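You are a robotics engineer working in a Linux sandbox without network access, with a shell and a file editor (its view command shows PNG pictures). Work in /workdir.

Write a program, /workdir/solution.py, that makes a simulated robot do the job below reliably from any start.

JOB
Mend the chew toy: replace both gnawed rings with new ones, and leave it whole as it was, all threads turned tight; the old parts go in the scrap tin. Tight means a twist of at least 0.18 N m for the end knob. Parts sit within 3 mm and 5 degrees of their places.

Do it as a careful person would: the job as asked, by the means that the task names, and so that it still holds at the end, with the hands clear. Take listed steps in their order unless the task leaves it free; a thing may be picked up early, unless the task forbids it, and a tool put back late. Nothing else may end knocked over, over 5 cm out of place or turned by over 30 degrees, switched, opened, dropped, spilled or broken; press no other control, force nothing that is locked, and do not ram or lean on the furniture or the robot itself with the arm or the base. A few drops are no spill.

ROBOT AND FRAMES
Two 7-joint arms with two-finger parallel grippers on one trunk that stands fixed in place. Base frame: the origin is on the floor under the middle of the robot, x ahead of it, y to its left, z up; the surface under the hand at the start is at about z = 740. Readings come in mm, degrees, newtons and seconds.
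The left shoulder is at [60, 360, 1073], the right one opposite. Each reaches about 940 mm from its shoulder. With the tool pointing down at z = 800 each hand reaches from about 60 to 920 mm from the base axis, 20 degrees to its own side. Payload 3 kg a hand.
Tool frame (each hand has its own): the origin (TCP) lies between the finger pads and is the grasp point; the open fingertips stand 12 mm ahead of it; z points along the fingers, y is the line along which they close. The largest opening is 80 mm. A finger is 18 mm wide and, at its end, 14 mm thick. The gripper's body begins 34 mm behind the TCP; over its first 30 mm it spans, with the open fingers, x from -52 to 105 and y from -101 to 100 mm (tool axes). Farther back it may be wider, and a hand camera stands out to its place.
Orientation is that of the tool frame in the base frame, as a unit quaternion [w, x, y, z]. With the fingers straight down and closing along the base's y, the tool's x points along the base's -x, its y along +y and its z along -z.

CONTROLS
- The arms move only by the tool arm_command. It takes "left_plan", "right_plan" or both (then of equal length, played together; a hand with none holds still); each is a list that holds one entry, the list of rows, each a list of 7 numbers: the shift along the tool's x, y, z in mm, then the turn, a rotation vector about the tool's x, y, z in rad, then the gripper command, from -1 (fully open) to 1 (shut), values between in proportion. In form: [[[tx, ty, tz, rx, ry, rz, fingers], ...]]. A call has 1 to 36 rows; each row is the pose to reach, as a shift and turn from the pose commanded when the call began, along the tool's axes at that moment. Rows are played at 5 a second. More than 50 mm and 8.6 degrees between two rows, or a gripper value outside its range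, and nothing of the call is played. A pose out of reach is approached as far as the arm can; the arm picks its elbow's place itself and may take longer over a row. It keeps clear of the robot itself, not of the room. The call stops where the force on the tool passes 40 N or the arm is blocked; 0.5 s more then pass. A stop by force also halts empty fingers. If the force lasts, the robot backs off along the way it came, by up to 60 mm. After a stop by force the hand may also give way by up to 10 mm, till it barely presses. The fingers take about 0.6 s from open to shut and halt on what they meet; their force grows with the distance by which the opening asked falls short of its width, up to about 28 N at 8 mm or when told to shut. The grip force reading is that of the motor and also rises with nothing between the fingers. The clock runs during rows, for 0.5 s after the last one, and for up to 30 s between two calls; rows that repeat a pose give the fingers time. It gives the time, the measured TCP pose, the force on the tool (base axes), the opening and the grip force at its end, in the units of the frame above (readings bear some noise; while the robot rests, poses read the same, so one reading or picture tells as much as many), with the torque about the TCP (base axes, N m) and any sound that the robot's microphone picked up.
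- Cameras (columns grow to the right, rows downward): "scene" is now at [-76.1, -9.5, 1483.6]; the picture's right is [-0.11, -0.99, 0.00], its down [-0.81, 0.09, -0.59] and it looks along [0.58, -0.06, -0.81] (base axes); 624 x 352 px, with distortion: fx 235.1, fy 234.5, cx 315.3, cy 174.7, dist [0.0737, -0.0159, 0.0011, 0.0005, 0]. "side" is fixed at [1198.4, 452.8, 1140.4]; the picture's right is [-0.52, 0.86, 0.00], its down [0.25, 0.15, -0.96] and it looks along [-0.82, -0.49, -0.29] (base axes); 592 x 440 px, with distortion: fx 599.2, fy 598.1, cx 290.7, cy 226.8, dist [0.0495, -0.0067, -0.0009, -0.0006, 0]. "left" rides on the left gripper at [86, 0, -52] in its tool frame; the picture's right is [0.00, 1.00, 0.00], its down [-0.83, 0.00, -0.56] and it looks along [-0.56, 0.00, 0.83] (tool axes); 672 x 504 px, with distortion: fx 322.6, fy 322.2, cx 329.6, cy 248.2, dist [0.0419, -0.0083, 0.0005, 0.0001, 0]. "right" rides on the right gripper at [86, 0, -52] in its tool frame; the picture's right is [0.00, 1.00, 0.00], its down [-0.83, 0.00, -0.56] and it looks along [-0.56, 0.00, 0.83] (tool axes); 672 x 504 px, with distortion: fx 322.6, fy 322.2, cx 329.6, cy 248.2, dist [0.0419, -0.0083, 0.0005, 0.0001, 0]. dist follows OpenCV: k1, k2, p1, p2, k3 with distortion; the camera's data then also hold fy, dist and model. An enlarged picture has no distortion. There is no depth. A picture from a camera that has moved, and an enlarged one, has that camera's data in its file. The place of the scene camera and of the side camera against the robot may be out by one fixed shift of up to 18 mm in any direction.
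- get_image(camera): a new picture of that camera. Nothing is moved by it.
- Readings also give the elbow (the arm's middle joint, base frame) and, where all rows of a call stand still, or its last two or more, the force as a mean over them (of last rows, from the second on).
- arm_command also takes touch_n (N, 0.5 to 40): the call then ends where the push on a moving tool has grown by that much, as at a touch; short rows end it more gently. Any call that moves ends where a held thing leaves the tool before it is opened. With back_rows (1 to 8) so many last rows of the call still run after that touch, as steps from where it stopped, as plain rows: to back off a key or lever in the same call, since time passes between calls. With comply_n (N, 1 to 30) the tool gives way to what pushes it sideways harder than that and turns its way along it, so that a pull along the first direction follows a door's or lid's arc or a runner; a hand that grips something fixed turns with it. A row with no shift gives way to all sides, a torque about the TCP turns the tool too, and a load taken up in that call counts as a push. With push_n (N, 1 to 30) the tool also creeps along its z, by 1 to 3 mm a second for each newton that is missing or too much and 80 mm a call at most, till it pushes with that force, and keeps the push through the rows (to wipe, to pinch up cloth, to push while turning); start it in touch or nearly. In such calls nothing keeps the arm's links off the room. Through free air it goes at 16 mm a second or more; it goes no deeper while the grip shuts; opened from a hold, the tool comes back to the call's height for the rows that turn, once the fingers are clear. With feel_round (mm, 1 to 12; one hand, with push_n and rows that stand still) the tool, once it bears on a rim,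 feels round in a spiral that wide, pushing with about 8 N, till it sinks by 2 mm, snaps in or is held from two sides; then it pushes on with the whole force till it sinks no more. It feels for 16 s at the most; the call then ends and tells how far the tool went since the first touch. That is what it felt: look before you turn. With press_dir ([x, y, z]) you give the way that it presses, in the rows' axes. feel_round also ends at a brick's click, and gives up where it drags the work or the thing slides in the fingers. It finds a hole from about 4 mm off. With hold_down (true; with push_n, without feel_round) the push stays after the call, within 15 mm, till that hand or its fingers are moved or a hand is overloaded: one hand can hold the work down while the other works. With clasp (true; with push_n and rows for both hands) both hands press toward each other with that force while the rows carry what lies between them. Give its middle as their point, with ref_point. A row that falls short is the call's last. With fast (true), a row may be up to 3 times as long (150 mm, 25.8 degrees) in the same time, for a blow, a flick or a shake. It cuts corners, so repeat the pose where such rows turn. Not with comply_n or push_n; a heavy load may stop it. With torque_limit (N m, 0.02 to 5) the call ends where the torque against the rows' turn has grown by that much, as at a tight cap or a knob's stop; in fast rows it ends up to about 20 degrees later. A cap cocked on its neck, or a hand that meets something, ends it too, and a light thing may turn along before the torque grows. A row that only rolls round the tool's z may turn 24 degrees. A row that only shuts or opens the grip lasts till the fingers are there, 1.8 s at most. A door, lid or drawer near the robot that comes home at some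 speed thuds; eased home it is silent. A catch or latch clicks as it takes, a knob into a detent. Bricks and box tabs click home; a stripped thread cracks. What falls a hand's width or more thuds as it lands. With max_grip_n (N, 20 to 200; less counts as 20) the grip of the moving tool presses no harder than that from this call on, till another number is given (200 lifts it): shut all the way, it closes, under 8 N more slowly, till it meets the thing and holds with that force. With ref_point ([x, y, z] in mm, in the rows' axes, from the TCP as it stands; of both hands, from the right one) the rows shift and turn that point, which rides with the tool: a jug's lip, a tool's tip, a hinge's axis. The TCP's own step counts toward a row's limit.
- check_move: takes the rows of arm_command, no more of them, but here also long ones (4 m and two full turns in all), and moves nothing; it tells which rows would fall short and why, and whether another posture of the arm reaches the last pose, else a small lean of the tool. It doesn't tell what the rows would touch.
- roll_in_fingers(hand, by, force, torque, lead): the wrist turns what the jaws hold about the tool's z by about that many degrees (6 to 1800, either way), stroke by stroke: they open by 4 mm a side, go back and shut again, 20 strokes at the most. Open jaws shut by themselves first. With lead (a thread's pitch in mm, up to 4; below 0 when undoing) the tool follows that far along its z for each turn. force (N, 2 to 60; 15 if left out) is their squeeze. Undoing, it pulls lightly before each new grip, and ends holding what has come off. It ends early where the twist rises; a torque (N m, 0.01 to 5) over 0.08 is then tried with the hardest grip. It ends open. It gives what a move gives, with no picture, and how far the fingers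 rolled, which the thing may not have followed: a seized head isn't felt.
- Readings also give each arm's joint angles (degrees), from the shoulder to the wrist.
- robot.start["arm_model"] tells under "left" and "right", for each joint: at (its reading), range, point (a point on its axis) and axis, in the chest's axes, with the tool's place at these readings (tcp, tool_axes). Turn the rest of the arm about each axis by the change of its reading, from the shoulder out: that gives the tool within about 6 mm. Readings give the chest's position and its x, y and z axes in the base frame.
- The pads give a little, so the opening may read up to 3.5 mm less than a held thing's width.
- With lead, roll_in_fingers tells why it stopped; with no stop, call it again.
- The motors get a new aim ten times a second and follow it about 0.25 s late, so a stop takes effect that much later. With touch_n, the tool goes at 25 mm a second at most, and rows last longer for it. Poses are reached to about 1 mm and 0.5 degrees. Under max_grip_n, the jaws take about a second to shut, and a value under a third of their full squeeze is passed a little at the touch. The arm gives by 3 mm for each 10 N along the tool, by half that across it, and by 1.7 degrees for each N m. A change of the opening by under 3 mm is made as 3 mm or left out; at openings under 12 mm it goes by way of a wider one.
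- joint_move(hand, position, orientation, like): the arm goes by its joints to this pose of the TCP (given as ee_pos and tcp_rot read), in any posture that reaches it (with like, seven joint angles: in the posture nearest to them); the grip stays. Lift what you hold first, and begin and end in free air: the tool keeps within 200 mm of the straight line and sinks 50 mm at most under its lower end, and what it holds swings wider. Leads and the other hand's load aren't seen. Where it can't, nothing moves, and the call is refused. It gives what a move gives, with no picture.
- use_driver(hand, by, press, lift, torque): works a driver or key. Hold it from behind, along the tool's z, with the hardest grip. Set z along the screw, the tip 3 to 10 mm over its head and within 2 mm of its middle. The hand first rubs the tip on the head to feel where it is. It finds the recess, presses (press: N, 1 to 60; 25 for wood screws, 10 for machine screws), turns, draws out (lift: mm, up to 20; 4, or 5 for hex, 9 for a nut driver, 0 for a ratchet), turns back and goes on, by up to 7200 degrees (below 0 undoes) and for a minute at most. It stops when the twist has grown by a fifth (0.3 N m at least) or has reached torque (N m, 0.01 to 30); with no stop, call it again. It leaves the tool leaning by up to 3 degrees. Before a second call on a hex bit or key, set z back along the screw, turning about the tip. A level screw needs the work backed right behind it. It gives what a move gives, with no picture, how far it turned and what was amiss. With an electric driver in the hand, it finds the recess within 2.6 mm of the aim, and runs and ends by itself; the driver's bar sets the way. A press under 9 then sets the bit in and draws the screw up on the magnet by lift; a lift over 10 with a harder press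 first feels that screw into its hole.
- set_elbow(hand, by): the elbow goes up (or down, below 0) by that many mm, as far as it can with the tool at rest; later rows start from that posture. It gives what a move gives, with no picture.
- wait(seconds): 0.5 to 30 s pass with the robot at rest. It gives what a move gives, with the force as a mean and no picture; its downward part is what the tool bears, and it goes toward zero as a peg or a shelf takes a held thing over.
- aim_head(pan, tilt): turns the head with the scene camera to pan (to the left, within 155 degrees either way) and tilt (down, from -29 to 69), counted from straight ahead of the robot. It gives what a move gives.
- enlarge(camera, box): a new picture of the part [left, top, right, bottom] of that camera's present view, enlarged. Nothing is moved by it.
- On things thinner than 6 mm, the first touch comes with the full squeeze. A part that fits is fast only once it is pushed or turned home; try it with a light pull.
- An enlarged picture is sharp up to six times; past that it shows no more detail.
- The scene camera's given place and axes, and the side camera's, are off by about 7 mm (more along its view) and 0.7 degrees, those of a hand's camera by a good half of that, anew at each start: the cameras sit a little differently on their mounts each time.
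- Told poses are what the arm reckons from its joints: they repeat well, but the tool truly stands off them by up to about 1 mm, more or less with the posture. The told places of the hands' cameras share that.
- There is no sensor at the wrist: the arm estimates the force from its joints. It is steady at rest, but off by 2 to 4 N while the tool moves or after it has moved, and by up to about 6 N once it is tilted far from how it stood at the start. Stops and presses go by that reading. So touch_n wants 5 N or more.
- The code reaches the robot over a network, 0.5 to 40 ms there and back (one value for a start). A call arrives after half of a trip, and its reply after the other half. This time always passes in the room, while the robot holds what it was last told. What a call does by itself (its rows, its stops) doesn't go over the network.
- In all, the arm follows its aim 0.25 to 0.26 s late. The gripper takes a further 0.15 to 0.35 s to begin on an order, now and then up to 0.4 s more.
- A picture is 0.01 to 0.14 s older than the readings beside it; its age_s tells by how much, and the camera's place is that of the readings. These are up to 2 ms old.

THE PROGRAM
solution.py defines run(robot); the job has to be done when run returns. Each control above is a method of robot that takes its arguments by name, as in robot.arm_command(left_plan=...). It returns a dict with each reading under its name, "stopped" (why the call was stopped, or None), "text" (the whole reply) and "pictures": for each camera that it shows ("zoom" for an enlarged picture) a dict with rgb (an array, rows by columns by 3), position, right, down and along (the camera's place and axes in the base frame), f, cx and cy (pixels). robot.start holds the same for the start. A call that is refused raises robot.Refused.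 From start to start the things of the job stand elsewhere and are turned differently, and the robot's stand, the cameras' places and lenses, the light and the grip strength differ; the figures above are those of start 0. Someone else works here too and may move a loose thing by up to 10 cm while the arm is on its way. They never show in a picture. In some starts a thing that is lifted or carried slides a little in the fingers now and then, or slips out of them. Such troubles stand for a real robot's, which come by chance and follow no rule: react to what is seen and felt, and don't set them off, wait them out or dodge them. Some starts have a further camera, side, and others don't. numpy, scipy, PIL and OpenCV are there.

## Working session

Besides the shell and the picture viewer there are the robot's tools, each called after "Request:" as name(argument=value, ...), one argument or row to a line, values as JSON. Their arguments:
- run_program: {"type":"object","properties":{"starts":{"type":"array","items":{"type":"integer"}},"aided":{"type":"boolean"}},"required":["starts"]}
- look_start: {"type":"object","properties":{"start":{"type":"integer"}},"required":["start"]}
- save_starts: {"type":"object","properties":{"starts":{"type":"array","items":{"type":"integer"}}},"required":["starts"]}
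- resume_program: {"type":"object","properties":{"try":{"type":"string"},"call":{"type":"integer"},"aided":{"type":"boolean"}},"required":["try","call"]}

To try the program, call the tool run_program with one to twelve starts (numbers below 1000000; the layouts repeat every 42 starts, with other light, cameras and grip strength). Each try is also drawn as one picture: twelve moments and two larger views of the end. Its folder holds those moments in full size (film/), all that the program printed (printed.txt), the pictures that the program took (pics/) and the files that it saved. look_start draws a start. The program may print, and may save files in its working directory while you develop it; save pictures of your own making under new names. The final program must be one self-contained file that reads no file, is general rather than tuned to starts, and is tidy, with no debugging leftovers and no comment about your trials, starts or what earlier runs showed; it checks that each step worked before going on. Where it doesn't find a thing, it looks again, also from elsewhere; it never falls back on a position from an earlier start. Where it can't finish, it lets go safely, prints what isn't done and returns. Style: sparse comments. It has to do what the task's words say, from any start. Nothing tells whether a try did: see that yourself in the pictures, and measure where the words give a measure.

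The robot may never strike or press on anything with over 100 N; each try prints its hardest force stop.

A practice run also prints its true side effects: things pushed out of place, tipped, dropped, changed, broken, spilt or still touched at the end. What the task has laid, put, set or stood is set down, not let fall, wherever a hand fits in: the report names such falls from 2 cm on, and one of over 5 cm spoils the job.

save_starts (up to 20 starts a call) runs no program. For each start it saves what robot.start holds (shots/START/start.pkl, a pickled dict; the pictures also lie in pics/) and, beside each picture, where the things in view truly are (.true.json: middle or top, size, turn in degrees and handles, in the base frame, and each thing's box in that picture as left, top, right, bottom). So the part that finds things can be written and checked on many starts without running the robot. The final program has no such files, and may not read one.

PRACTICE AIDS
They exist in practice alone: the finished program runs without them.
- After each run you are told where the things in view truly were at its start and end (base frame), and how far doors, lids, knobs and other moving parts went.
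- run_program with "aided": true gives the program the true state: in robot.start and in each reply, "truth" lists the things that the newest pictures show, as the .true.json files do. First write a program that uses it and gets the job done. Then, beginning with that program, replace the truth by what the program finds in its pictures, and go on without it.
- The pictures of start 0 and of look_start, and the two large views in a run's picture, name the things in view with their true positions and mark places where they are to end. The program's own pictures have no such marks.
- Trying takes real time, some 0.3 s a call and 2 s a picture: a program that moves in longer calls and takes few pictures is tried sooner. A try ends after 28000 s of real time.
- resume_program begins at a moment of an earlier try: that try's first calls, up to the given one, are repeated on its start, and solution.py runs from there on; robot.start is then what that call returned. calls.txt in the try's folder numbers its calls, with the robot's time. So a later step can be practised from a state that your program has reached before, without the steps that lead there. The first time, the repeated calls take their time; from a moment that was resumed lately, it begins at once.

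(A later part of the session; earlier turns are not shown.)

Request:
run_program(
  starts=[231,232,233,234,235,236,237,238,239,240,241,242],
)

```text
start 231: the program ran to its end; ended at 645 s after 464 calls; force stops 0; side effects: none; picture: runs/092_start231/film.png
truly, at the start (base frame, mm): chew toy axle middle [665.0, 51.0, 797.0], turned -156.0 degrees; nub ring middle [665.0, 51.0, 777.0], turned -156.0 degrees; new treat ring middle [774.0, 219.0, 747.0], turned 34.0 degrees; spacer ring middle [665.0, 51.0, 805.0], turned -156.0 degrees; new treat ring middle [837.0, 337.0, 747.0], turned -110.0 degrees; nub ring middle [665.0, 51.0, 833.0], turned -156.0 degrees; end knob middle [665.0, 51.0, 855.0], turned -156.0 degrees; gnawed ring middle [665.0, 51.0, 791.0], turned -156.0 degrees; gnawed ring middle [665.0, 51.0, 819.0], turned -156.0 degrees; scrap top [394.0, 101.0, 744.0], turned -167.0 degrees; leaflet middle [628.0, -156.0, 873.0], turned -164.0 degrees; scrap tin middle [394.0, 101.0, 751.0], turned -167.0 degrees
truly, at the end (base frame, mm): chew toy axle middle [665.0, 51.0, 797.0], turned -167.0 degrees; nub ring middle [666.0, 51.0, 777.0], turned -167.0 degrees; new treat ring middle [665.0, 50.0, 791.0], turned -20.0 degrees; spacer ring middle [665.0, 50.0, 805.0], turned -147.0 degrees; new treat ring middle [666.0, 50.0, 819.0], turned 145.0 degrees; nub ring middle [666.0, 50.0, 833.0], turned -159.0 degrees; end knob middle [665.0, 51.0, 855.0], turned -26.0 degrees; gnawed ring middle [387.0, 131.0, 751.0], turned 158.0 degrees; gnawed ring middle [401.0, 72.0, 751.0], turned -169.0 degrees; scrap top [394.0, 101.0, 744.0], turned -167.0 degrees
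The chew toy is mended.

start 232: the program ran to its end; ended at 637 s after 457 calls; force stops 0; side effects: none; picture: runs/092_start232/film.png
truly, at the start (base frame, mm): chew toy axle middle [624.0, -136.0, 797.0], turned 160.0 degrees; nub ring middle [624.0, -136.0, 777.0], turned 160.0 degrees; new treat ring middle [766.0, -158.0, 747.0], turned 92.0 degrees; spacer ring middle [624.0, -136.0, 805.0], turned 160.0 degrees; new treat ring middle [890.0, -179.0, 747.0], turned -64.0 degrees; nub ring middle [624.0, -136.0, 833.0], turned 160.0 degrees; end knob middle [624.0, -136.0, 855.0], turned 160.0 degrees; gnawed ring middle [624.0, -136.0, 791.0], turned 160.0 degrees; gnawed ring middle [624.0, -136.0, 819.0], turned 160.0 degrees; scrap top [453.0, -32.0, 744.0], turned 170.0 degrees; leaflet middle [553.0, -348.0, 873.0], turned 165.0 degrees; scrap tin middle [453.0, -32.0, 751.0], turned 170.0 degrees
truly, at the end (base frame, mm): chew toy axle middle [627.0, -137.0, 797.0], turned 143.0 degrees; nub ring middle [627.0, -137.0, 777.0], turned 142.0 degrees; new treat ring middle [627.0, -137.0, 791.0], turned 104.0 degrees; spacer ring middle [627.0, -137.0, 805.0], turned -98.0 degrees; new treat ring middle [627.0, -137.0, 819.0], turned -4.0 degrees; nub ring middle [627.0, -137.0, 833.0], turned 140.0 degrees; end knob middle [627.0, -137.0, 855.0], turned -21.0 degrees; gnawed ring middle [458.0, -2.0, 751.0], turned -140.0 degrees; gnawed ring middle [449.0, -60.0, 751.0], turned 142.0 degrees; scrap top [453.0, -32.0, 744.0], turned 170.0 degrees; leaflet middle [553.0, -348.0, 873.0], turned 165.0 degrees
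The chew toy is mended.

start 233: the program ran to its end; ended at 601 s after 426 calls; force stops 0; side effects: none; picture: runs/092_start233/film.png
truly, at the start (base frame, mm): chew toy axle middle [621.0, -2.0, 797.0], turned -175.0 degrees; nub ring middle [621.0, -2.0, 777.0], turned -175.0 degrees; new treat ring middle [688.0, 66.0, 747.0], turned 177.0 degrees; spacer ring middle [621.0, -2.0, 805.0], turned -175.0 degrees; new treat ring middle [772.0, -40.0, 747.0], turned -140.0 degrees; nub ring middle [621.0, -2.0, 833.0], turned -175.0 degrees; end knob middle [621.0, -2.0, 855.0], turned -175.0 degrees; gnawed ring middle [621.0, -2.0, 791.0], turned -175.0 degrees; gnawed ring middle [621.0, -2.0, 819.0], turned -175.0 degrees; scrap top [462.0, 37.0, 744.0], turned -170.0 degrees; leaflet middle [656.0, -227.0, 873.0], turned -168.0 degrees; scrap tin middle [462.0, 37.0, 751.0], turned -170.0 degrees
truly, at the end (base frame, mm): chew toy axle middle [623.0, -2.0, 797.0], turned -175.0 degrees; nub ring middle [623.0, -2.0, 777.0], turned -175.0 degrees; new treat ring middle [623.0, -2.0, 791.0], turned 156.0 degrees; spacer ring middle [623.0, -2.0, 805.0], turned 135.0 degrees; new treat ring middle [623.0, -2.0, 819.0], turned 140.0 degrees; nub ring middle [623.0, -2.0, 833.0], turned -146.0 degrees; end knob middle [623.0, -2.0, 855.0], turned -48.0 degrees; gnawed ring middle [466.0, 10.0, 751.0], turned -127.0 degrees; gnawed ring middle [456.0, 65.0, 751.0], turned -125.0 degrees; scrap top [462.0, 37.0, 744.0], turned -170.0 degrees
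The chew toy is mended.

start 234: the program ran to its end; ended at 629 s after 446 calls; force stops 0; side effects: none; picture: runs/092_start234/film.png
truly, at the start (base frame, mm): chew toy axle middle [662.0, 37.0, 797.0], turned 153.0 degrees; nub ring middle [662.0, 37.0, 777.0], turned 153.0 degrees; new treat ring middle [844.0, -26.0, 747.0], turned -142.0 degrees; spacer ring middle [662.0, 37.0, 805.0], turned 153.0 degrees; new treat ring middle [561.0, -21.0, 747.0], turned -75.0 degrees; nub ring middle [662.0, 37.0, 833.0], turned 153.0 degrees; end knob middle [662.0, 37.0, 855.0], turned 153.0 degrees; gnawed ring middle [662.0, 37.0, 791.0], turned 153.0 degrees; gnawed ring middle [662.0, 37.0, 819.0], turned 153.0 degrees; scrap top [354.0, 16.0, 744.0], turned -180.0 degrees; leaflet middle [499.0, -240.0, 873.0], turned 176.0 degrees
truly, at the end (base frame, mm): chew toy axle middle [667.0, 37.0, 797.0], turned 142.0 degrees; nub ring middle [667.0, 38.0, 777.0], turned 142.0 degrees; new treat ring middle [667.0, 37.0, 819.0], turned -87.0 degrees; spacer ring middle [667.0, 37.0, 805.0], turned 102.0 degrees; new treat ring middle [667.0, 37.0, 791.0], turned -80.0 degrees; nub ring middle [667.0, 37.0, 833.0], turned 140.0 degrees; end knob middle [667.0, 37.0, 855.0], turned -19.0 degrees; gnawed ring middle [354.0, -13.0, 751.0], turned -143.0 degrees; gnawed ring middle [354.0, 47.0, 751.0], turned 128.0 degrees; scrap top [354.0, 16.0, 744.0], turned -180.0 degrees; leaflet middle [499.0, -240.0, 873.0], turned 176.0 degrees
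The chew toy is mended.

start 235: the program ran to its end; ended at 623 s after 447 calls; force stops 0; side effects: none; picture: runs/092_start235/film.png
truly, at the start (base frame, mm): chew toy axle middle [700.0, 35.0, 797.0], turned 103.0 degrees; nub ring middle [700.0, 35.0, 777.0], turned 103.0 degrees; new treat ring middle [702.0, 121.0, 747.0], turned 174.0 degrees; spacer ring middle [700.0, 35.0, 805.0], turned 103.0 degrees; new treat ring middle [857.0, -58.0, 747.0], turned -99.0 degrees; nub ring middle [700.0, 35.0, 833.0], turned 103.0 degrees; end knob middle [700.0, 35.0, 855.0], turned 103.0 degrees; gnawed ring middle [700.0, 35.0, 791.0], turned 103.0 degrees; gnawed ring middle [700.0, 35.0, 819.0], turned 103.0 degrees; scrap top [491.0, -38.0, 744.0], turned 66.0 degrees; leaflet middle [483.0, -318.0, 873.0], turned -178.0 degrees; scrap tin middle [491.0, -38.0, 751.0], turned 66.0 degrees
truly, at the end (base frame, mm): chew toy axle middle [703.0, 35.0, 797.0], turned 122.0 degrees; nub ring middle [703.0, 35.0, 777.0], turned 122.0 degrees; new treat ring middle [703.0, 35.0, 791.0], turned -171.0 degrees; spacer ring middle [703.0, 35.0, 805.0], turned 111.0 degrees; new treat ring middle [704.0, 35.0, 819.0], turned -26.0 degrees; nub ring middle [703.0, 35.0, 833.0], turned 89.0 degrees; end knob middle [703.0, 35.0, 855.0], turned 155.0 degrees; gnawed ring middle [465.0, -24.0, 751.0], turned 173.0 degrees; gnawed ring middle [517.0, -50.0, 751.0], turned 100.0 degrees; scrap top [491.0, -38.0, 744.0], turned 66.0 degrees; leaflet middle [483.0, -318.0, 873.0], turned -178.0 degrees
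The chew toy is mended.

start 236: the program ran to its end; ended at 612 s after 433 calls; force stops 0; side effects: none; picture: runs/092_start236/film.png
truly, at the start (base frame, mm): chew toy axle middle [592.0, 104.0, 797.0], turned -165.0 degrees; nub ring middle [592.0, 104.0, 777.0], turned -165.0 degrees; new treat ring middle [526.0, -57.0, 747.0], turned -150.0 degrees; spacer ring middle [592.0, 104.0, 805.0], turned -165.0 degrees; new treat ring middle [762.0, -94.0, 747.0], turned 50.0 degrees; nub ring middle [592.0, 104.0, 833.0], turned -165.0 degrees; end knob middle [592.0, 104.0, 855.0], turned -165.0 degrees; gnawed ring middle [592.0, 104.0, 791.0], turned -165.0 degrees; gnawed ring middle [592.0, 104.0, 819.0], turned -165.0 degrees; scrap top [356.0, 46.0, 744.0], turned 174.0 degrees; leaflet middle [502.0, -232.0, 873.0], turned 174.0 degrees; folded teal t-shirt middle [835.0, -395.0, 771.0], turned -5.0 degrees; scrap tin middle [356.0, 46.0, 751.0], turned 174.0 degrees; folded teal t-shirt middle [831.0, -396.0, 750.0], turned -8.0 degrees
truly, at the end (base frame, mm): chew toy axle middle [593.0, 106.0, 797.0], turned 179.0 degrees; nub ring middle [594.0, 106.0, 777.0], turned 179.0 degrees; new treat ring middle [593.0, 106.0, 791.0], turned -175.0 degrees; spacer ring middle [594.0, 106.0, 805.0], turned -161.0 degrees; new treat ring middle [593.0, 106.0, 819.0], turned 71.0 degrees; nub ring middle [593.0, 106.0, 833.0], turned -173.0 degrees; end knob middle [593.0, 106.0, 855.0], turned 156.0 degrees; gnawed ring middle [360.0, 76.0, 751.0], turned -167.0 degrees; gnawed ring middle [354.0, 17.0, 751.0], turned 178.0 degrees; scrap top [356.0, 46.0, 744.0], turned 174.0 degrees; leaflet middle [502.0, -232.0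, 873.0], turned 174.0 degrees
The chew toy is mended.

start 237: the program ran to its end; ended at 644 s after 450 calls; force stops 0; side effects: none; picture: runs/092_start237/film.png
truly, at the start (base frame, mm): chew toy axle middle [536.0, -7.0, 797.0], turned 132.0 degrees; nub ring middle [536.0, -7.0, 777.0], turned 132.0 degrees; new treat ring middle [720.0, -38.0, 747.0], turned 88.0 degrees; spacer ring middle [536.0, -7.0, 805.0], turned 132.0 degrees; new treat ring middle [640.0, -49.0, 747.0], turned 111.0 degrees; nub ring middle [536.0, -7.0, 833.0], turned 132.0 degrees; end knob middle [536.0, -7.0, 855.0], turned 132.0 degrees; gnawed ring middle [536.0, -7.0, 791.0], turned 132.0 degrees; gnawed ring middle [536.0, -7.0, 819.0], turned 132.0 degrees; scrap top [423.0, 64.0, 744.0], turned 165.0 degrees; leaflet middle [509.0, -250.0, 873.0], turned 171.0 degrees; scrap tin middle [423.0, 64.0, 751.0], turned 165.0 degrees; folded teal t-shirt middle [828.0, -445.0, 771.0], turned -14.0 degrees; folded teal t-shirt middle [825.0, -446.0, 750.0], turned -16.0 degrees
truly, at the end (base frame, mm): chew toy axle middle [540.0, -5.0, 797.0], turned 132.0 degrees; nub ring middle [541.0, -4.0, 777.0], turned 132.0 degrees; new treat ring middle [540.0, -5.0, 819.0], turned -2.0 degrees; spacer ring middle [540.0, -4.0, 805.0], turned 142.0 degrees; new treat ring middle [540.0, -5.0, 791.0], turned 26.0 degrees; nub ring middle [540.0, -5.0, 833.0], turned 100.0 degrees; end knob middle [540.0, -5.0, 855.0], turned -33.0 degrees; gnawed ring middle [416.0, 36.0, 751.0], turned 143.0 degrees; gnawed ring middle [430.0, 93.0, 751.0], turned 158.0 degrees; scrap top [423.0, 64.0, 744.0], turned 165.0 degrees; leaflet middle [509.0,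 -250.0, 873.0], turned 171.0 degrees
The chew toy is mended.

start 238: the program ran to its end; ended at 596 s after 414 calls; force stops 0; side effects: none; picture: runs/092_start238/film.png
truly, at the start (base frame, mm): chew toy axle middle [522.0, -7.0, 797.0], turned 141.0 degrees; nub ring middle [522.0, -7.0, 777.0], turned 141.0 degrees; new treat ring middle [452.0, 90.0, 747.0], turned 164.0 degrees; spacer ring middle [522.0, -7.0, 805.0], turned 141.0 degrees; new treat ring middle [848.0, 12.0, 747.0], turned -18.0 degrees; nub ring middle [522.0, -7.0, 833.0], turned 141.0 degrees; end knob middle [522.0, -7.0, 855.0], turned 141.0 degrees; gnawed ring middle [522.0, -7.0, 791.0], turned 141.0 degrees; gnawed ring middle [522.0, -7.0, 819.0], turned 141.0 degrees; scrap top [303.0, -6.0, 744.0], turned -174.0 degrees; leaflet middle [496.0, -256.0, 873.0], turned -173.0 degrees; scrap tin middle [303.0, -6.0, 751.0], turned -174.0 degrees
truly, at the end (base frame, mm): chew toy axle middle [522.0, -6.0, 797.0], turned 142.0 degrees; nub ring middle [522.0, -5.0, 777.0], turned 142.0 degrees; new treat ring middle [522.0, -5.0, 791.0], turned 158.0 degrees; spacer ring middle [522.0, -6.0, 805.0], turned 132.0 degrees; new treat ring middle [522.0, -6.0, 819.0], turned -144.0 degrees; nub ring middle [522.0, -6.0, 833.0], turned 151.0 degrees; end knob middle [522.0, -6.0, 855.0], turned -140.0 degrees; gnawed ring middle [306.0, -33.0, 751.0], turned -165.0 degrees; gnawed ring middle [300.0, 23.0, 751.0], turned -131.0 degrees; scrap top [303.0, -6.0, 744.0], turned -174.0 degrees; leaflet middle [496.0, -256.0, 873.0], turned -173.0 degrees
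The chew toy is mended.

start 239: the program ran to its end; ended at 619 s after 435 calls; force stops 0; side effects: none; picture: runs/092_start239/film.png
truly, at the start (base frame, mm): chew toy axle middle [528.0, 209.0, 797.0], turned -122.0 degrees; nub ring middle [528.0, 209.0, 777.0], turned -122.0 degrees; new treat ring middle [664.0, 161.0, 747.0], turned -175.0 degrees; spacer ring middle [528.0, 209.0, 805.0], turned -122.0 degrees; new treat ring middle [592.0, 133.0, 747.0], turned 162.0 degrees; nub ring middle [528.0, 209.0, 833.0], turned -122.0 degrees; end knob middle [528.0, 209.0, 855.0], turned -122.0 degrees; gnawed ring middle [528.0, 209.0, 791.0], turned -122.0 degrees; gnawed ring middle [528.0, 209.0, 819.0], turned -122.0 degrees; scrap top [371.0, 147.0, 744.0], turned -165.0 degrees; leaflet middle [600.0, -101.0, 873.0], turned -163.0 degrees; scrap tin middle [371.0, 147.0, 751.0], turned -165.0 degrees
truly, at the end (base frame, mm): chew toy axle middle [528.0, 210.0, 797.0], turned -129.0 degrees; nub ring middle [527.0, 210.0, 777.0], turned -129.0 degrees; new treat ring middle [528.0, 210.0, 819.0], turned 134.0 degrees; spacer ring middle [528.0, 210.0, 805.0], turned -149.0 degrees; new treat ring middle [528.0, 210.0, 791.0], turned 171.0 degrees; nub ring middle [528.0, 210.0, 833.0], turned -110.0 degrees; end knob middle [528.0, 210.0, 855.0], turned -26.0 degrees; gnawed ring middle [363.0, 176.0, 751.0], turned -52.0 degrees; gnawed ring middle [378.0, 118.0, 751.0], turned -64.0 degrees; scrap top [371.0, 147.0, 744.0], turned -165.0 degrees
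The chew toy is mended.

start 240: the program ran to its end; ended at 611 s after 431 calls; force stops 0; side effects: none; picture: runs/092_start240/film.png
truly, at the start (base frame, mm): chew toy axle middle [504.0, -67.0, 797.0], turned -144.0 degrees; nub ring middle [504.0, -67.0, 777.0], turned -144.0 degrees; new treat ring middle [827.0, 149.0, 747.0], turned 161.0 degrees; spacer ring middle [504.0, -67.0, 805.0], turned -144.0 degrees; new treat ring middle [622.0, -10.0, 747.0], turned 87.0 degrees; nub ring middle [504.0, -67.0, 833.0], turned -144.0 degrees; end knob middle [504.0, -67.0, 855.0], turned -144.0 degrees; gnawed ring middle [504.0, -67.0, 791.0], turned -144.0 degrees; gnawed ring middle [504.0, -67.0, 819.0], turned -144.0 degrees; scrap top [381.0, -17.0, 744.0], turned -171.0 degrees; leaflet middle [587.0, -247.0, 873.0], turned -169.0 degrees; scrap tin middle [381.0, -17.0, 751.0], turned -171.0 degrees
truly, at the end (base frame, mm): chew toy axle middle [507.0, -68.0, 797.0], turned -164.0 degrees; nub ring middle [507.0, -69.0, 777.0], turned -164.0 degrees; new treat ring middle [507.0, -68.0, 819.0], turned 90.0 degrees; spacer ring middle [507.0, -68.0, 805.0], turned 162.0 degrees; new treat ring middle [507.0, -69.0, 791.0], turned 97.0 degrees; nub ring middle [507.0, -68.0, 833.0], turned -166.0 degrees; end knob middle [507.0, -68.0, 855.0], turned -19.0 degrees; gnawed ring middle [386.0, -43.0, 751.0], turned -162.0 degrees; gnawed ring middle [375.0, 13.0, 751.0], turned -152.0 degrees; scrap top [381.0, -17.0, 744.0], turned -171.0 degrees; leaflet middle [587.0, -247.0, 873.0], turned -169.0 degrees
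The chew toy is mended.

start 241: the program ran to its end; ended at 615 s after 421 calls; force stops 0; side effects: none; picture: runs/092_start241/film.png
truly, at the start (base frame, mm): chew toy axle middle [693.0, 91.0, 797.0], turned -173.0 degrees; nub ring middle [693.0, 91.0, 777.0], turned -173.0 degrees; new treat ring middle [702.0, -27.0, 747.0], turned -15.0 degrees; spacer ring middle [693.0, 91.0, 805.0], turned -173.0 degrees; new treat ring middle [732.0, -104.0, 747.0], turned 128.0 degrees; nub ring middle [693.0, 91.0, 833.0], turned -173.0 degrees; end knob middle [693.0, 91.0, 855.0], turned -173.0 degrees; gnawed ring middle [693.0, 91.0, 791.0], turned -173.0 degrees; gnawed ring middle [693.0, 91.0, 819.0], turned -173.0 degrees; scrap top [570.0, -106.0, 744.0], turned -17.0 degrees; leaflet middle [526.0, -343.0, 873.0], turned -171.0 degrees; scrap tin middle [570.0, -106.0, 751.0], turned -17.0 degrees; folded teal t-shirt middle [899.0, -383.0, 771.0], turned 8.0 degrees; folded teal t-shirt middle [896.0, -385.0, 750.0], turned 5.0 degrees
truly, at the end (base frame, mm): chew toy axle middle [695.0, 92.0, 797.0], turned -179.0 degrees; nub ring middle [695.0, 93.0, 777.0], turned -179.0 degrees; new treat ring middle [695.0, 93.0, 791.0], turned -37.0 degrees; spacer ring middle [695.0, 93.0, 805.0], turned -129.0 degrees; new treat ring middle [695.0, 93.0, 819.0], turned 145.0 degrees; nub ring middle [695.0, 92.0, 833.0], turned 128.0 degrees; end knob middle [695.0, 92.0, 855.0], turned -25.0 degrees; gnawed ring middle [580.0, -76.0, 751.0], turned 124.0 degrees; gnawed ring middle [561.0, -133.0, 751.0], turned 127.0 degrees; scrap top [570.0, -106.0, 744.0], turned -17.0 degrees; leaflet middle [526.0, -343.0, 873.0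], turned -171.0 degrees
The chew toy is mended.

start 242: the program ran to its end; ended at 668 s after 458 calls; force stops 0; side effects: none; picture: runs/092_start242/film.png
truly, at the start (base frame, mm): chew toy axle middle [597.0, 108.0, 797.0], turned -146.0 degrees; nub ring middle [597.0, 108.0, 777.0], turned -146.0 degrees; new treat ring middle [827.0, 116.0, 747.0], turned -5.0 degrees; spacer ring middle [597.0, 108.0, 805.0], turned -146.0 degrees; new treat ring middle [700.0, 65.0, 747.0], turned 147.0 degrees; nub ring middle [597.0, 108.0, 833.0], turned -146.0 degrees; end knob middle [597.0, 108.0, 855.0], turned -146.0 degrees; gnawed ring middle [597.0, 108.0, 791.0], turned -146.0 degrees; gnawed ring middle [597.0, 108.0, 819.0], turned -146.0 degrees; scrap top [317.0, 47.0, 744.0], turned -179.0 degrees; leaflet middle [487.0, -178.0, 873.0], turned -169.0 degrees; scrap tin middle [317.0, 47.0, 751.0], turned -179.0 degrees
truly, at the end (base frame, mm): chew toy axle middle [601.0, 105.0, 797.0], turned -121.0 degrees; nub ring middle [601.0, 105.0, 777.0], turned -120.0 degrees; new treat ring middle [601.0, 105.0, 819.0], turned -69.0 degrees; spacer ring middle [601.0, 105.0, 805.0], turned 179.0 degrees; new treat ring middle [601.0, 105.0, 791.0], turned 165.0 degrees; nub ring middle [601.0, 105.0, 833.0], turned -104.0 degrees; end knob middle [601.0, 105.0, 855.0], turned 74.0 degrees; gnawed ring middle [317.0, 18.0, 751.0], turned -58.0 degrees; gnawed ring middle [317.0, 79.0, 751.0], turned -141.0 degrees; scrap top [317.0, 47.0, 744.0], turned -179.0 degrees; leaflet middle [487.0, -181.0, 873.0], turned -170.0 degrees
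The chew toy is mended.
```

```bash
cd /workdir; cp solution.py /tmp/solution_092.py; cp solution.py v/solution_092.py; tail -32 runs/092_start242/calls.txt | cut -c1-260; ls runs/092_start242; for d in runs/092*; do echo "$d: $(grep -c 'left the tool' $d/calls.txt) slips, $(grep -c thud $d/calls.txt) thuds"; done
```

```text
427 626.7 s arm_command
428 628.8 s arm_command
429 631.3 s joint_move
430 633.4 s joint_move
431 635.3 s arm_command
432 636.0 s arm_command
433 636.7 s arm_command
434 638.3 s arm_command
435 639.4 s arm_command
436 641.9 s arm_command
437 642.6 s arm_command
438 643.4 s arm_command
439 645.2 s arm_command
440 645.9 s arm_command
441 646.6 s arm_command
442 648.1 s arm_command
443 649.4 s arm_command
444 650.3 s arm_command
445 651.4 s arm_command
446 652.5 s arm_command
447 653.2 s arm_command
448 653.9 s arm_command
449 655.5 s arm_command
450 656.8 s arm_command
451 658.1 s arm_command
452 658.1 s get_image
453 659.6 s arm_command
454 661.7 s joint_move
455 663.7 s joint_move
456 663.7 s get_image
457 666.4 s joint_move
458 668.3 s joint_move
calls.txt
film
film.png
pics
printed.txt
solution.py
runs/092_start231: 0 slips, 0 thuds
runs/092_start232: 0 slips, 0 thuds
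runs/092_start233: 0 slips, 0 thuds
runs/092_start234: 0 slips, 0 thuds
runs/092_start235: 0 slips, 0 thuds
runs/092_start236: 0 slips, 0 thuds
runs/092_start237: 0 slips, 0 thuds
runs/092_start238: 0 slips, 0 thuds
runs/092_start239: 0 slips, 0 thuds
runs/092_start240: 0 slips, 0 thuds
runs/092_start241: 0 slips, 0 thuds
runs/092_start242: 0 slips, 0 thuds
```

View /workdir/runs/092_start242/film.png

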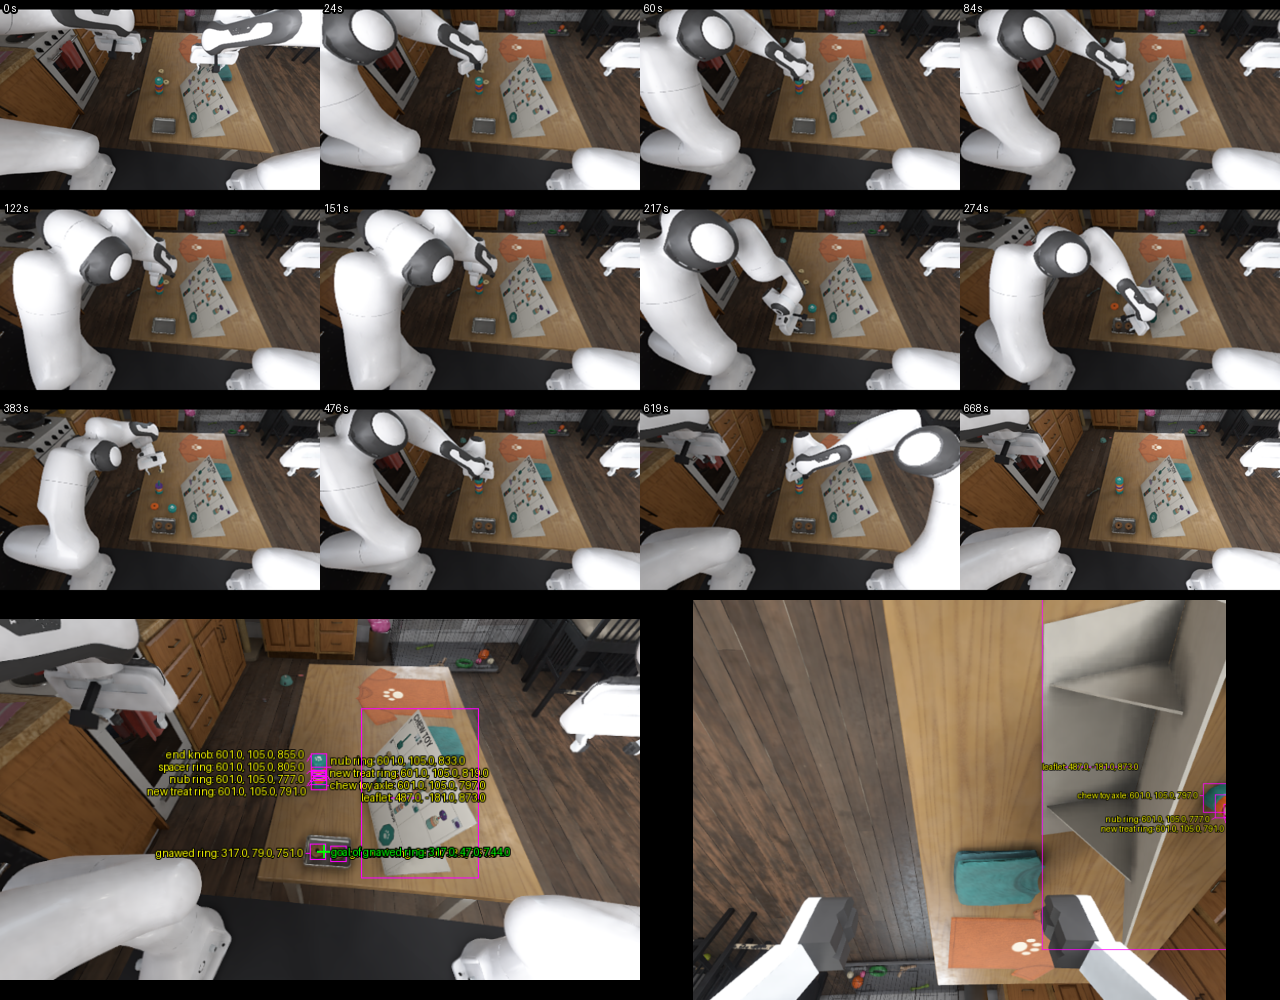

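```bash
cd /workdir && grep -n "'wait'" solution.py; for d in runs/092*; do echo "$d: $(grep wait $d/calls.txt | tr '\n' ';')"; done
```

```text
578:            self.link.call('wait', seconds=1)
runs/092_start231: 
runs/092_start232: 248 357.0 s wait;
runs/092_start233: 
runs/092_start234: 
runs/092_start235: 171 237.6 s wait;
runs/092_start236: 
runs/092_start237: 
runs/092_start238: 
runs/092_start239: 
runs/092_start240: 
runs/092_start241: 
runs/092_start242: 
```

Request:
run_program(
  starts=[243,244,245,246,247,248,249,250,251,252,253,254],
)

```text
start 243: the program ran to its end; ended at 627 s after 445 calls; force stops 0; side effects: none; picture: runs/093_start243/film.png
truly, at the start (base frame, mm): chew toy axle middle [563.0, -81.0, 797.0], turned -174.0 degrees; nub ring middle [563.0, -81.0, 777.0], turned -174.0 degrees; new treat ring middle [655.0, -150.0, 747.0], turned -116.0 degrees; spacer ring middle [563.0, -81.0, 805.0], turned -174.0 degrees; new treat ring middle [702.0, -47.0, 747.0], turned -102.0 degrees; nub ring middle [563.0, -81.0, 833.0], turned -174.0 degrees; end knob middle [563.0, -81.0, 855.0], turned -174.0 degrees; gnawed ring middle [563.0, -81.0, 791.0], turned -174.0 degrees; gnawed ring middle [563.0, -81.0, 819.0], turned -174.0 degrees; scrap top [316.0, -122.0, 744.0], turned 177.0 degrees; leaflet middle [457.0, -417.0, 873.0], turned -174.0 degrees; scrap tin middle [316.0, -122.0, 751.0], turned 177.0 degrees; folded teal t-shirt middle [815.0, -540.0, 771.0], turned -2.0 degrees
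truly, at the end (base frame, mm): chew toy axle middle [565.0, -79.0, 797.0], turned -176.0 degrees; nub ring middle [565.0, -79.0, 777.0], turned -176.0 degrees; new treat ring middle [565.0, -79.0, 791.0], turned -119.0 degrees; spacer ring middle [565.0, -79.0, 805.0], turned -176.0 degrees; new treat ring middle [565.0, -79.0, 819.0], turned -156.0 degrees; nub ring middle [565.0, -79.0, 833.0], turned -158.0 degrees; end knob middle [565.0, -79.0, 855.0], turned -75.0 degrees; gnawed ring middle [318.0, -91.0, 751.0], turned -127.0 degrees; gnawed ring middle [315.0, -150.0, 751.0], turned -97.0 degrees; scrap top [316.0, -122.0, 744.0], turned 177.0 degrees; leaflet middle [457.0, -417.0, 873.0], turned -174.0 degrees
The chew toy is mended.

start 244: the program ran to its end; ended at 686 s after 466 calls; force stops 0; side effects: none; picture: runs/093_start244/film.png
truly, at the start (base frame, mm): chew toy axle middle [582.0, -77.0, 797.0], turned -116.0 degrees; nub ring middle [582.0, -77.0, 777.0], turned -116.0 degrees; new treat ring middle [747.0, -58.0, 747.0], turned -167.0 degrees; spacer ring middle [582.0, -77.0, 805.0], turned -116.0 degrees; new treat ring middle [532.0, -179.0, 747.0], turned 122.0 degrees; nub ring middle [582.0, -77.0, 833.0], turned -116.0 degrees; end knob middle [582.0, -77.0, 855.0], turned -116.0 degrees; gnawed ring middle [582.0, -77.0, 791.0], turned -116.0 degrees; gnawed ring middle [582.0, -77.0, 819.0], turned -116.0 degrees; scrap top [369.0, -47.0, 744.0], turned 178.0 degrees; leaflet middle [505.0, -334.0, 873.0], turned 175.0 degrees; scrap tin middle [369.0, -47.0, 751.0], turned 178.0 degrees; folded teal t-shirt middle [875.0, -456.0, 771.0], turned -1.0 degrees; folded teal t-shirt middle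 [871.0, -458.0, 750.0], turned -4.0 degrees
truly, at the end (base frame, mm): chew toy axle middle [583.0, -78.0, 797.0], turned -121.0 degrees; nub ring middle [583.0, -79.0, 777.0], turned -118.0 degrees; new treat ring middle [583.0, -79.0, 819.0], turned 93.0 degrees; spacer ring middle [583.0, -79.0, 805.0], turned -133.0 degrees; new treat ring middle [583.0, -79.0, 791.0], turned 51.0 degrees; nub ring middle [583.0, -79.0, 833.0], turned -102.0 degrees; end knob middle [583.0, -78.0, 855.0], turned 76.0 degrees; gnawed ring middle [370.0, -17.0, 751.0], turned -39.0 degrees; gnawed ring middle [368.0, -77.0, 751.0], turned -124.0 degrees; scrap top [369.0, -47.0, 744.0], turned 178.0 degrees; leaflet middle [505.0, -334.0, 873.0], turned 175.0 degrees
The chew toy is mended.

start 245: the program ran to its end; ended at 651 s after 477 calls; force stops 0; side effects: none; picture: runs/093_start245/film.png
truly, at the start (base frame, mm): chew toy axle middle [553.0, -175.0, 797.0], turned 136.0 degrees; nub ring middle [553.0, -175.0, 777.0], turned 136.0 degrees; new treat ring middle [694.0, -134.0, 747.0], turned -95.0 degrees; spacer ring middle [553.0, -175.0, 805.0], turned 136.0 degrees; new treat ring middle [822.0, -191.0, 747.0], turned -129.0 degrees; nub ring middle [553.0, -175.0, 833.0], turned 136.0 degrees; end knob middle [553.0, -175.0, 855.0], turned 136.0 degrees; gnawed ring middle [553.0, -175.0, 791.0], turned 136.0 degrees; gnawed ring middle [553.0, -175.0, 819.0], turned 136.0 degrees; scrap top [332.0, -132.0, 744.0], turned 176.0 degrees; leaflet middle [469.0, -403.0, 873.0], turned -180.0 degrees
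truly, at the end (base frame, mm): chew toy axle middle [554.0, -177.0, 797.0], turned 130.0 degrees; nub ring middle [554.0, -177.0, 777.0], turned 129.0 degrees; new treat ring middle [554.0, -177.0, 791.0], turned -76.0 degrees; spacer ring middle [554.0, -177.0, 805.0], turned 129.0 degrees; new treat ring middle [554.0, -177.0, 819.0], turned 128.0 degrees; nub ring middle [554.0, -177.0, 833.0], turned 137.0 degrees; end knob middle [554.0, -177.0, 855.0], turned -32.0 degrees; gnawed ring middle [335.0, -102.0, 751.0], turned 116.0 degrees; gnawed ring middle [331.0, -159.0, 751.0], turned 125.0 degrees; scrap top [332.0, -132.0, 744.0], turned 176.0 degrees; leaflet middle [469.0, -403.0, 873.0], turned -180.0 degrees
The chew toy is mended.

start 246: the program ran to its end; ended at 681 s after 464 calls; force stops 0; side effects: none; picture: runs/093_start246/film.png
truly, at the start (base frame, mm): chew toy axle middle [637.0, 145.0, 797.0], turned -88.0 degrees; nub ring middle [637.0, 145.0, 777.0], turned -88.0 degrees; new treat ring middle [682.0, 40.0, 747.0], turned -172.0 degrees; spacer ring middle [637.0, 145.0, 805.0], turned -88.0 degrees; new treat ring middle [746.0, 87.0, 747.0], turned -137.0 degrees; nub ring middle [637.0, 145.0, 833.0], turned -88.0 degrees; end knob middle [637.0, 145.0, 855.0], turned -88.0 degrees; gnawed ring middle [637.0, 145.0, 791.0], turned -88.0 degrees; gnawed ring middle [637.0, 145.0, 819.0], turned -88.0 degrees; scrap top [389.0, 103.0, 744.0], turned -171.0 degrees; leaflet middle [572.0, -143.0, 873.0], turned -175.0 degrees; folded teal t-shirt middle [966.0, -199.0, 771.0], turned 10.0 degrees; folded teal t-shirt middle [963.0, -201.0, 750.0], turned 8.0 degrees; scrap tin middle [389.0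, 103.0, 751.0], turned -171.0 degrees
truly, at the end (base frame, mm): chew toy axle middle [635.0, 143.0, 797.0], turned -98.0 degrees; nub ring middle [635.0, 142.0, 777.0], turned -98.0 degrees; new treat ring middle [636.0, 143.0, 791.0], turned 99.0 degrees; spacer ring middle [635.0, 142.0, 805.0], turned -98.0 degrees; new treat ring middle [636.0, 143.0, 819.0], turned -165.0 degrees; nub ring middle [636.0, 143.0, 833.0], turned -79.0 degrees; end knob middle [635.0, 143.0, 855.0], turned 82.0 degrees; gnawed ring middle [392.0, 74.0, 751.0], turned -11.0 degrees; gnawed ring middle [386.0, 132.0, 751.0], turned -82.0 degrees; scrap top [389.0, 103.0, 744.0], turned -171.0 degrees
The chew toy is mended.

start 247: the program ran to its end; ended at 700 s after 496 calls; force stops 0; side effects: none; picture: runs/093_start247/film.png
truly, at the start (base frame, mm): chew toy axle middle [554.0, 20.0, 797.0], turned 148.0 degrees; nub ring middle [554.0, 20.0, 777.0], turned 148.0 degrees; new treat ring middle [856.0, -105.0, 747.0], turned -45.0 degrees; spacer ring middle [554.0, 20.0, 805.0], turned 148.0 degrees; new treat ring middle [697.0, -36.0, 747.0], turned -99.0 degrees; nub ring middle [554.0, 20.0, 833.0], turned 148.0 degrees; end knob middle [554.0, 20.0, 855.0], turned 148.0 degrees; gnawed ring middle [554.0, 20.0, 791.0], turned 148.0 degrees; gnawed ring middle [554.0, 20.0, 819.0], turned 148.0 degrees; scrap top [402.0, 38.0, 744.0], turned 169.0 degrees; leaflet middle [506.0, -247.0, 873.0], turned -179.0 degrees; scrap tin middle [402.0, 38.0, 751.0], turned 169.0 degrees
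truly, at the end (base frame, mm): chew toy axle middle [555.0, 21.0, 797.0], turned 139.0 degrees; nub ring middle [555.0, 21.0, 777.0], turned 139.0 degrees; new treat ring middle [555.0, 21.0, 819.0], turned -37.0 degrees; spacer ring middle [555.0, 21.0, 805.0], turned 178.0 degrees; new treat ring middle [555.0, 21.0, 791.0], turned -105.0 degrees; nub ring middle [555.0, 21.0, 833.0], turned 137.0 degrees; end knob middle [555.0, 21.0, 855.0], turned -118.0 degrees; gnawed ring middle [407.0, 67.0, 751.0], turned -156.0 degrees; gnawed ring middle [397.0, 9.0, 751.0], turned -165.0 degrees; scrap top [402.0, 38.0, 744.0], turned 169.0 degrees; leaflet middle [506.0, -247.0, 873.0], turned -179.0 degrees
The chew toy is mended.

start 248: the program ran to its end; ended at 658 s after 475 calls; force stops 0; side effects: none; picture: runs/093_start248/film.png
truly, at the start (base frame, mm): chew toy axle middle [601.0, -37.0, 797.0], turned 168.0 degrees; nub ring middle [601.0, -37.0, 777.0], turned 168.0 degrees; new treat ring middle [890.0, -97.0, 747.0], turned -39.0 degrees; spacer ring middle [601.0, -37.0, 805.0], turned 168.0 degrees; new treat ring middle [691.0, 2.0, 747.0], turned -161.0 degrees; nub ring middle [601.0, -37.0, 833.0], turned 168.0 degrees; end knob middle [601.0, -37.0, 855.0], turned 168.0 degrees; gnawed ring middle [601.0, -37.0, 791.0], turned 168.0 degrees; gnawed ring middle [601.0, -37.0, 819.0], turned 168.0 degrees; scrap top [418.0, -26.0, 744.0], turned 173.0 degrees; leaflet middle [557.0, -344.0, 873.0], turned 176.0 degrees; scrap tin middle [418.0, -26.0, 751.0], turned 173.0 degrees
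truly, at the end (base frame, mm): chew toy axle middle [601.0, -38.0, 797.0], turned 153.0 degrees; nub ring middle [601.0, -38.0, 777.0], turned 153.0 degrees; new treat ring middle [601.0, -38.0, 819.0], turned 17.0 degrees; spacer ring middle [601.0, -38.0, 805.0], turned 143.0 degrees; new treat ring middle [601.0, -38.0, 791.0], turned 164.0 degrees; nub ring middle [601.0, -38.0, 833.0], turned -178.0 degrees; end knob middle [601.0, -38.0, 855.0], turned -139.0 degrees; gnawed ring middle [422.0, 3.0, 751.0], turned -124.0 degrees; gnawed ring middle [414.0, -55.0, 751.0], turned -158.0 degrees; scrap top [418.0, -26.0, 744.0], turned 173.0 degrees; leaflet middle [557.0, -344.0, 873.0], turned 176.0 degrees
The chew toy is mended.

start 249: the program ran to its end; ended at 645 s after 432 calls; force stops 0; side effects: none; picture: runs/093_start249/film.png
truly, at the start (base frame, mm): chew toy axle middle [574.0, 150.0, 797.0], turned -154.0 degrees; nub ring middle [574.0, 150.0, 777.0], turned -154.0 degrees; new treat ring middle [801.0, 9.0, 747.0], turned -42.0 degrees; spacer ring middle [574.0, 150.0, 805.0], turned -154.0 degrees; new treat ring middle [703.0, 64.0, 747.0], turned 147.0 degrees; nub ring middle [574.0, 150.0, 833.0], turned -154.0 degrees; end knob middle [574.0, 150.0, 855.0], turned -154.0 degrees; gnawed ring middle [574.0, 150.0, 791.0], turned -154.0 degrees; gnawed ring middle [574.0, 150.0, 819.0], turned -154.0 degrees; scrap top [378.0, 121.0, 744.0], turned -174.0 degrees; leaflet middle [587.0, -173.0, 873.0], turned -173.0 degrees; scrap tin middle [378.0, 121.0, 751.0], turned -174.0 degrees
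truly, at the end (base frame, mm): chew toy axle middle [583.0, 148.0, 797.0], turned -157.0 degrees; nub ring middle [583.0, 149.0, 777.0], turned -157.0 degrees; new treat ring middle [583.0, 149.0, 819.0], turned -157.0 degrees; spacer ring middle [583.0, 149.0, 805.0], turned -178.0 degrees; new treat ring middle [583.0, 149.0, 791.0], turned 56.0 degrees; nub ring middle [583.0, 149.0, 833.0], turned -130.0 degrees; end knob middle [583.0, 148.0, 855.0], turned -50.0 degrees; gnawed ring middle [381.0, 95.0, 751.0], turned -152.0 degrees; gnawed ring middle [374.0, 152.0, 751.0], turned -151.0 degrees; scrap top [378.0, 121.0, 744.0], turned -174.0 degrees
The chew toy is mended.

start 250: the program ran to its end; ended at 745 s after 513 calls; force stops 0; side effects: none; picture: runs/093_start250/film.png
truly, at the start (base frame, mm): chew toy axle middle [674.0, -137.0, 797.0], turned -162.0 degrees; nub ring middle [674.0, -137.0, 777.0], turned -162.0 degrees; new treat ring middle [809.0, -110.0, 747.0], turned 72.0 degrees; spacer ring middle [674.0, -137.0, 805.0], turned -162.0 degrees; new treat ring middle [698.0, 54.0, 747.0], turned -38.0 degrees; nub ring middle [674.0, -137.0, 833.0], turned -162.0 degrees; end knob middle [674.0, -137.0, 855.0], turned -162.0 degrees; gnawed ring middle [674.0, -137.0, 791.0], turned -162.0 degrees; gnawed ring middle [674.0, -137.0, 819.0], turned -162.0 degrees; scrap top [512.0, -15.0, 744.0], turned -87.0 degrees; leaflet middle [479.0, -286.0, 873.0], turned 176.0 degrees; folded teal t-shirt middle [851.0, -450.0, 771.0], turned -1.0 degrees; scrap tin middle [512.0, -15.0, 751.0], turned -87.0 degrees; folded teal t-shirt middle [848.0, -451.0, 750.0], turned -3.0 degrees
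truly, at the end (base frame, mm): chew toy axle middle [677.0, -136.0, 797.0], turned -171.0 degrees; nub ring middle [676.0, -136.0, 777.0], turned -171.0 degrees; new treat ring middle [676.0, -136.0, 791.0], turned 34.0 degrees; spacer ring middle [677.0, -136.0, 805.0], turned 178.0 degrees; new treat ring middle [677.0, -136.0, 819.0], turned -28.0 degrees; nub ring middle [676.0, -136.0, 833.0], turned 166.0 degrees; end knob middle [677.0, -136.0, 855.0], turned -103.0 degrees; gnawed ring middle [483.0, -14.0, 751.0], turned 159.0 degrees; gnawed ring middle [541.0, -13.0, 751.0], turned -89.0 degrees; scrap top [512.0, -15.0, 744.0], turned -87.0 degrees; leaflet middle [479.0, -286.0, 873.0], turned 176.0 degrees
The chew toy is mended.

start 251: the program ran to its end; ended at 655 s after 468 calls; force stops 0; side effects: none; picture: runs/093_start251/film.png
truly, at the start (base frame, mm): chew toy axle middle [808.0, -137.0, 797.0], turned -145.0 degrees; nub ring middle [808.0, -137.0, 777.0], turned -145.0 degrees; new treat ring middle [606.0, -63.0, 747.0], turned -64.0 degrees; spacer ring middle [808.0, -137.0, 805.0], turned -145.0 degrees; new treat ring middle [687.0, -119.0, 747.0], turned -41.0 degrees; nub ring middle [808.0, -137.0, 833.0], turned -145.0 degrees; end knob middle [808.0, -137.0, 855.0], turned -145.0 degrees; gnawed ring middle [808.0, -137.0, 791.0], turned -145.0 degrees; gnawed ring middle [808.0, -137.0, 819.0], turned -145.0 degrees; scrap top [397.0, -95.0, 744.0], turned -178.0 degrees; leaflet middle [562.0, -354.0, 873.0], turned -180.0 degrees; scrap tin middle [397.0, -95.0, 751.0], turned -178.0 degrees
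truly, at the end (base frame, mm): chew toy axle middle [811.0, -135.0, 797.0], turned -159.0 degrees; nub ring middle [811.0, -135.0, 777.0], turned -159.0 degrees; new treat ring middle [811.0, -134.0, 819.0], turned -129.0 degrees; spacer ring middle [811.0, -135.0, 805.0], turned 1.0 degrees; new treat ring middle [811.0, -135.0, 791.0], turned -85.0 degrees; nub ring middle [811.0, -135.0, 833.0], turned 69.0 degrees; end knob middle [811.0, -135.0, 855.0], turned -72.0 degrees; gnawed ring middle [398.0, -124.0, 751.0], turned 147.0 degrees; gnawed ring middle [396.0, -65.0, 751.0], turned 97.0 degrees; scrap top [397.0, -95.0, 744.0], turned -178.0 degrees; leaflet middle [562.0, -354.0, 873.0], turned -180.0 degrees
The chew toy is mended.

start 252: the program ran to its end; ended at 625 s after 442 calls; force stops 0; side effects: none; picture: runs/093_start252/film.png
truly, at the start (base frame, mm): chew toy axle middle [664.0, 107.0, 797.0], turned -164.0 degrees; nub ring middle [664.0, 107.0, 777.0], turned -164.0 degrees; new treat ring middle [554.0, -93.0, 747.0], turned -56.0 degrees; spacer ring middle [664.0, 107.0, 805.0], turned -164.0 degrees; new treat ring middle [761.0, 0.0, 747.0], turned -151.0 degrees; nub ring middle [664.0, 107.0, 833.0], turned -164.0 degrees; end knob middle [664.0, 107.0, 855.0], turned -164.0 degrees; gnawed ring middle [664.0, 107.0, 791.0], turned -164.0 degrees; gnawed ring middle [664.0, 107.0, 819.0], turned -164.0 degrees; scrap top [374.0, 48.0, 744.0], turned 177.0 degrees; leaflet middle [524.0, -275.0, 873.0], turned -178.0 degrees
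truly, at the end (base frame, mm): chew toy axle middle [666.0, 107.0, 797.0], turned -180.0 degrees; nub ring middle [665.0, 107.0, 777.0], turned 180.0 degrees; new treat ring middle [666.0, 107.0, 819.0], turned 36.0 degrees; spacer ring middle [666.0, 107.0, 805.0], turned 118.0 degrees; new treat ring middle [666.0, 107.0, 791.0], turned -158.0 degrees; nub ring middle [665.0, 107.0, 833.0], turned -151.0 degrees; end knob middle [666.0, 107.0, 855.0], turned -35.0 degrees; gnawed ring middle [372.0, 19.0, 751.0], turned -84.0 degrees; gnawed ring middle [377.0, 77.0, 751.0], turned 172.0 degrees; scrap top [374.0, 48.0, 744.0], turned 177.0 degrees; leaflet middle [524.0, -275.0, 873.0], turned -178.0 degrees
The chew toy is mended.

start 253: the program ran to its end; ended at 661 s after 461 calls; force stops 0; side effects: none; picture: runs/093_start253/film.png
truly, at the start (base frame, mm): chew toy axle middle [657.0, 1.0, 797.0], turned 154.0 degrees; nub ring middle [657.0, 1.0, 777.0], turned 154.0 degrees; new treat ring middle [468.0, 21.0, 747.0], turned 82.0 degrees; spacer ring middle [657.0, 1.0, 805.0], turned 154.0 degrees; new treat ring middle [734.0, -103.0, 747.0], turned -156.0 degrees; nub ring middle [657.0, 1.0, 833.0], turned 154.0 degrees; end knob middle [657.0, 1.0, 855.0], turned 154.0 degrees; gnawed ring middle [657.0, 1.0, 791.0], turned 154.0 degrees; gnawed ring middle [657.0, 1.0, 819.0], turned 154.0 degrees; scrap top [565.0, -129.0, 744.0], turned 110.0 degrees; leaflet middle [486.0, -345.0, 873.0], turned 178.0 degrees; scrap tin middle [565.0, -129.0, 751.0], turned 110.0 degrees
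truly, at the end (base frame, mm): chew toy axle middle [658.0, -2.0, 797.0], turned 151.0 degrees; nub ring middle [658.0, -3.0, 777.0], turned 150.0 degrees; new treat ring middle [658.0, -2.0, 819.0], turned 111.0 degrees; spacer ring middle [657.0, -3.0, 805.0], turned -139.0 degrees; new treat ring middle [658.0, -2.0, 791.0], turned -177.0 degrees; nub ring middle [658.0, -2.0, 833.0], turned 119.0 degrees; end knob middle [658.0, -2.0, 855.0], turned -26.0 degrees; gnawed ring middle [593.0, -120.0, 751.0], turned 156.0 degrees; gnawed ring middle [538.0, -140.0, 751.0], turned 123.0 degrees; scrap top [565.0, -129.0, 744.0], turned 110.0 degrees; leaflet middle [486.0, -345.0, 873.0], turned 178.0 degrees
The chew toy is mended.

start 254: the program ran to its end; ended at 641 s after 464 calls; force stops 0; side effects: none; picture: runs/093_start254/film.png
truly, at the start (base frame, mm): chew toy axle middle [666.0, -34.0, 797.0], turned -173.0 degrees; nub ring middle [666.0, -34.0, 777.0], turned -173.0 degrees; new treat ring middle [694.0, 110.0, 747.0], turned 116.0 degrees; spacer ring middle [666.0, -34.0, 805.0], turned -173.0 degrees; new treat ring middle [884.0, -85.0, 747.0], turned -1.0 degrees; nub ring middle [666.0, -34.0, 833.0], turned -173.0 degrees; end knob middle [666.0, -34.0, 855.0], turned -173.0 degrees; gnawed ring middle [666.0, -34.0, 791.0], turned -173.0 degrees; gnawed ring middle [666.0, -34.0, 819.0], turned -173.0 degrees; scrap top [416.0, 79.0, 744.0], turned 165.0 degrees; leaflet middle [483.0, -229.0, 873.0], turned 169.0 degrees; scrap tin middle [416.0, 79.0, 751.0], turned 165.0 degrees
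truly, at the end (base frame, mm): chew toy axle middle [668.0, -35.0, 797.0], turned 176.0 degrees; nub ring middle [668.0, -34.0, 777.0], turned 176.0 degrees; new treat ring middle [668.0, -34.0, 791.0], turned 124.0 degrees; spacer ring middle [668.0, -34.0, 805.0], turned -133.0 degrees; new treat ring middle [668.0, -34.0, 819.0], turned 57.0 degrees; nub ring middle [668.0, -34.0, 833.0], turned 144.0 degrees; end knob middle [668.0, -35.0, 855.0], turned 11.0 degrees; gnawed ring middle [425.0, 106.0, 751.0], turned 142.0 degrees; gnawed ring middle [410.0, 50.0, 751.0], turned 133.0 degrees; scrap top [416.0, 79.0, 744.0], turned 165.0 degrees; leaflet middle [482.0, -229.0, 873.0], turned 169.0 degrees
The chew toy is mended.
```

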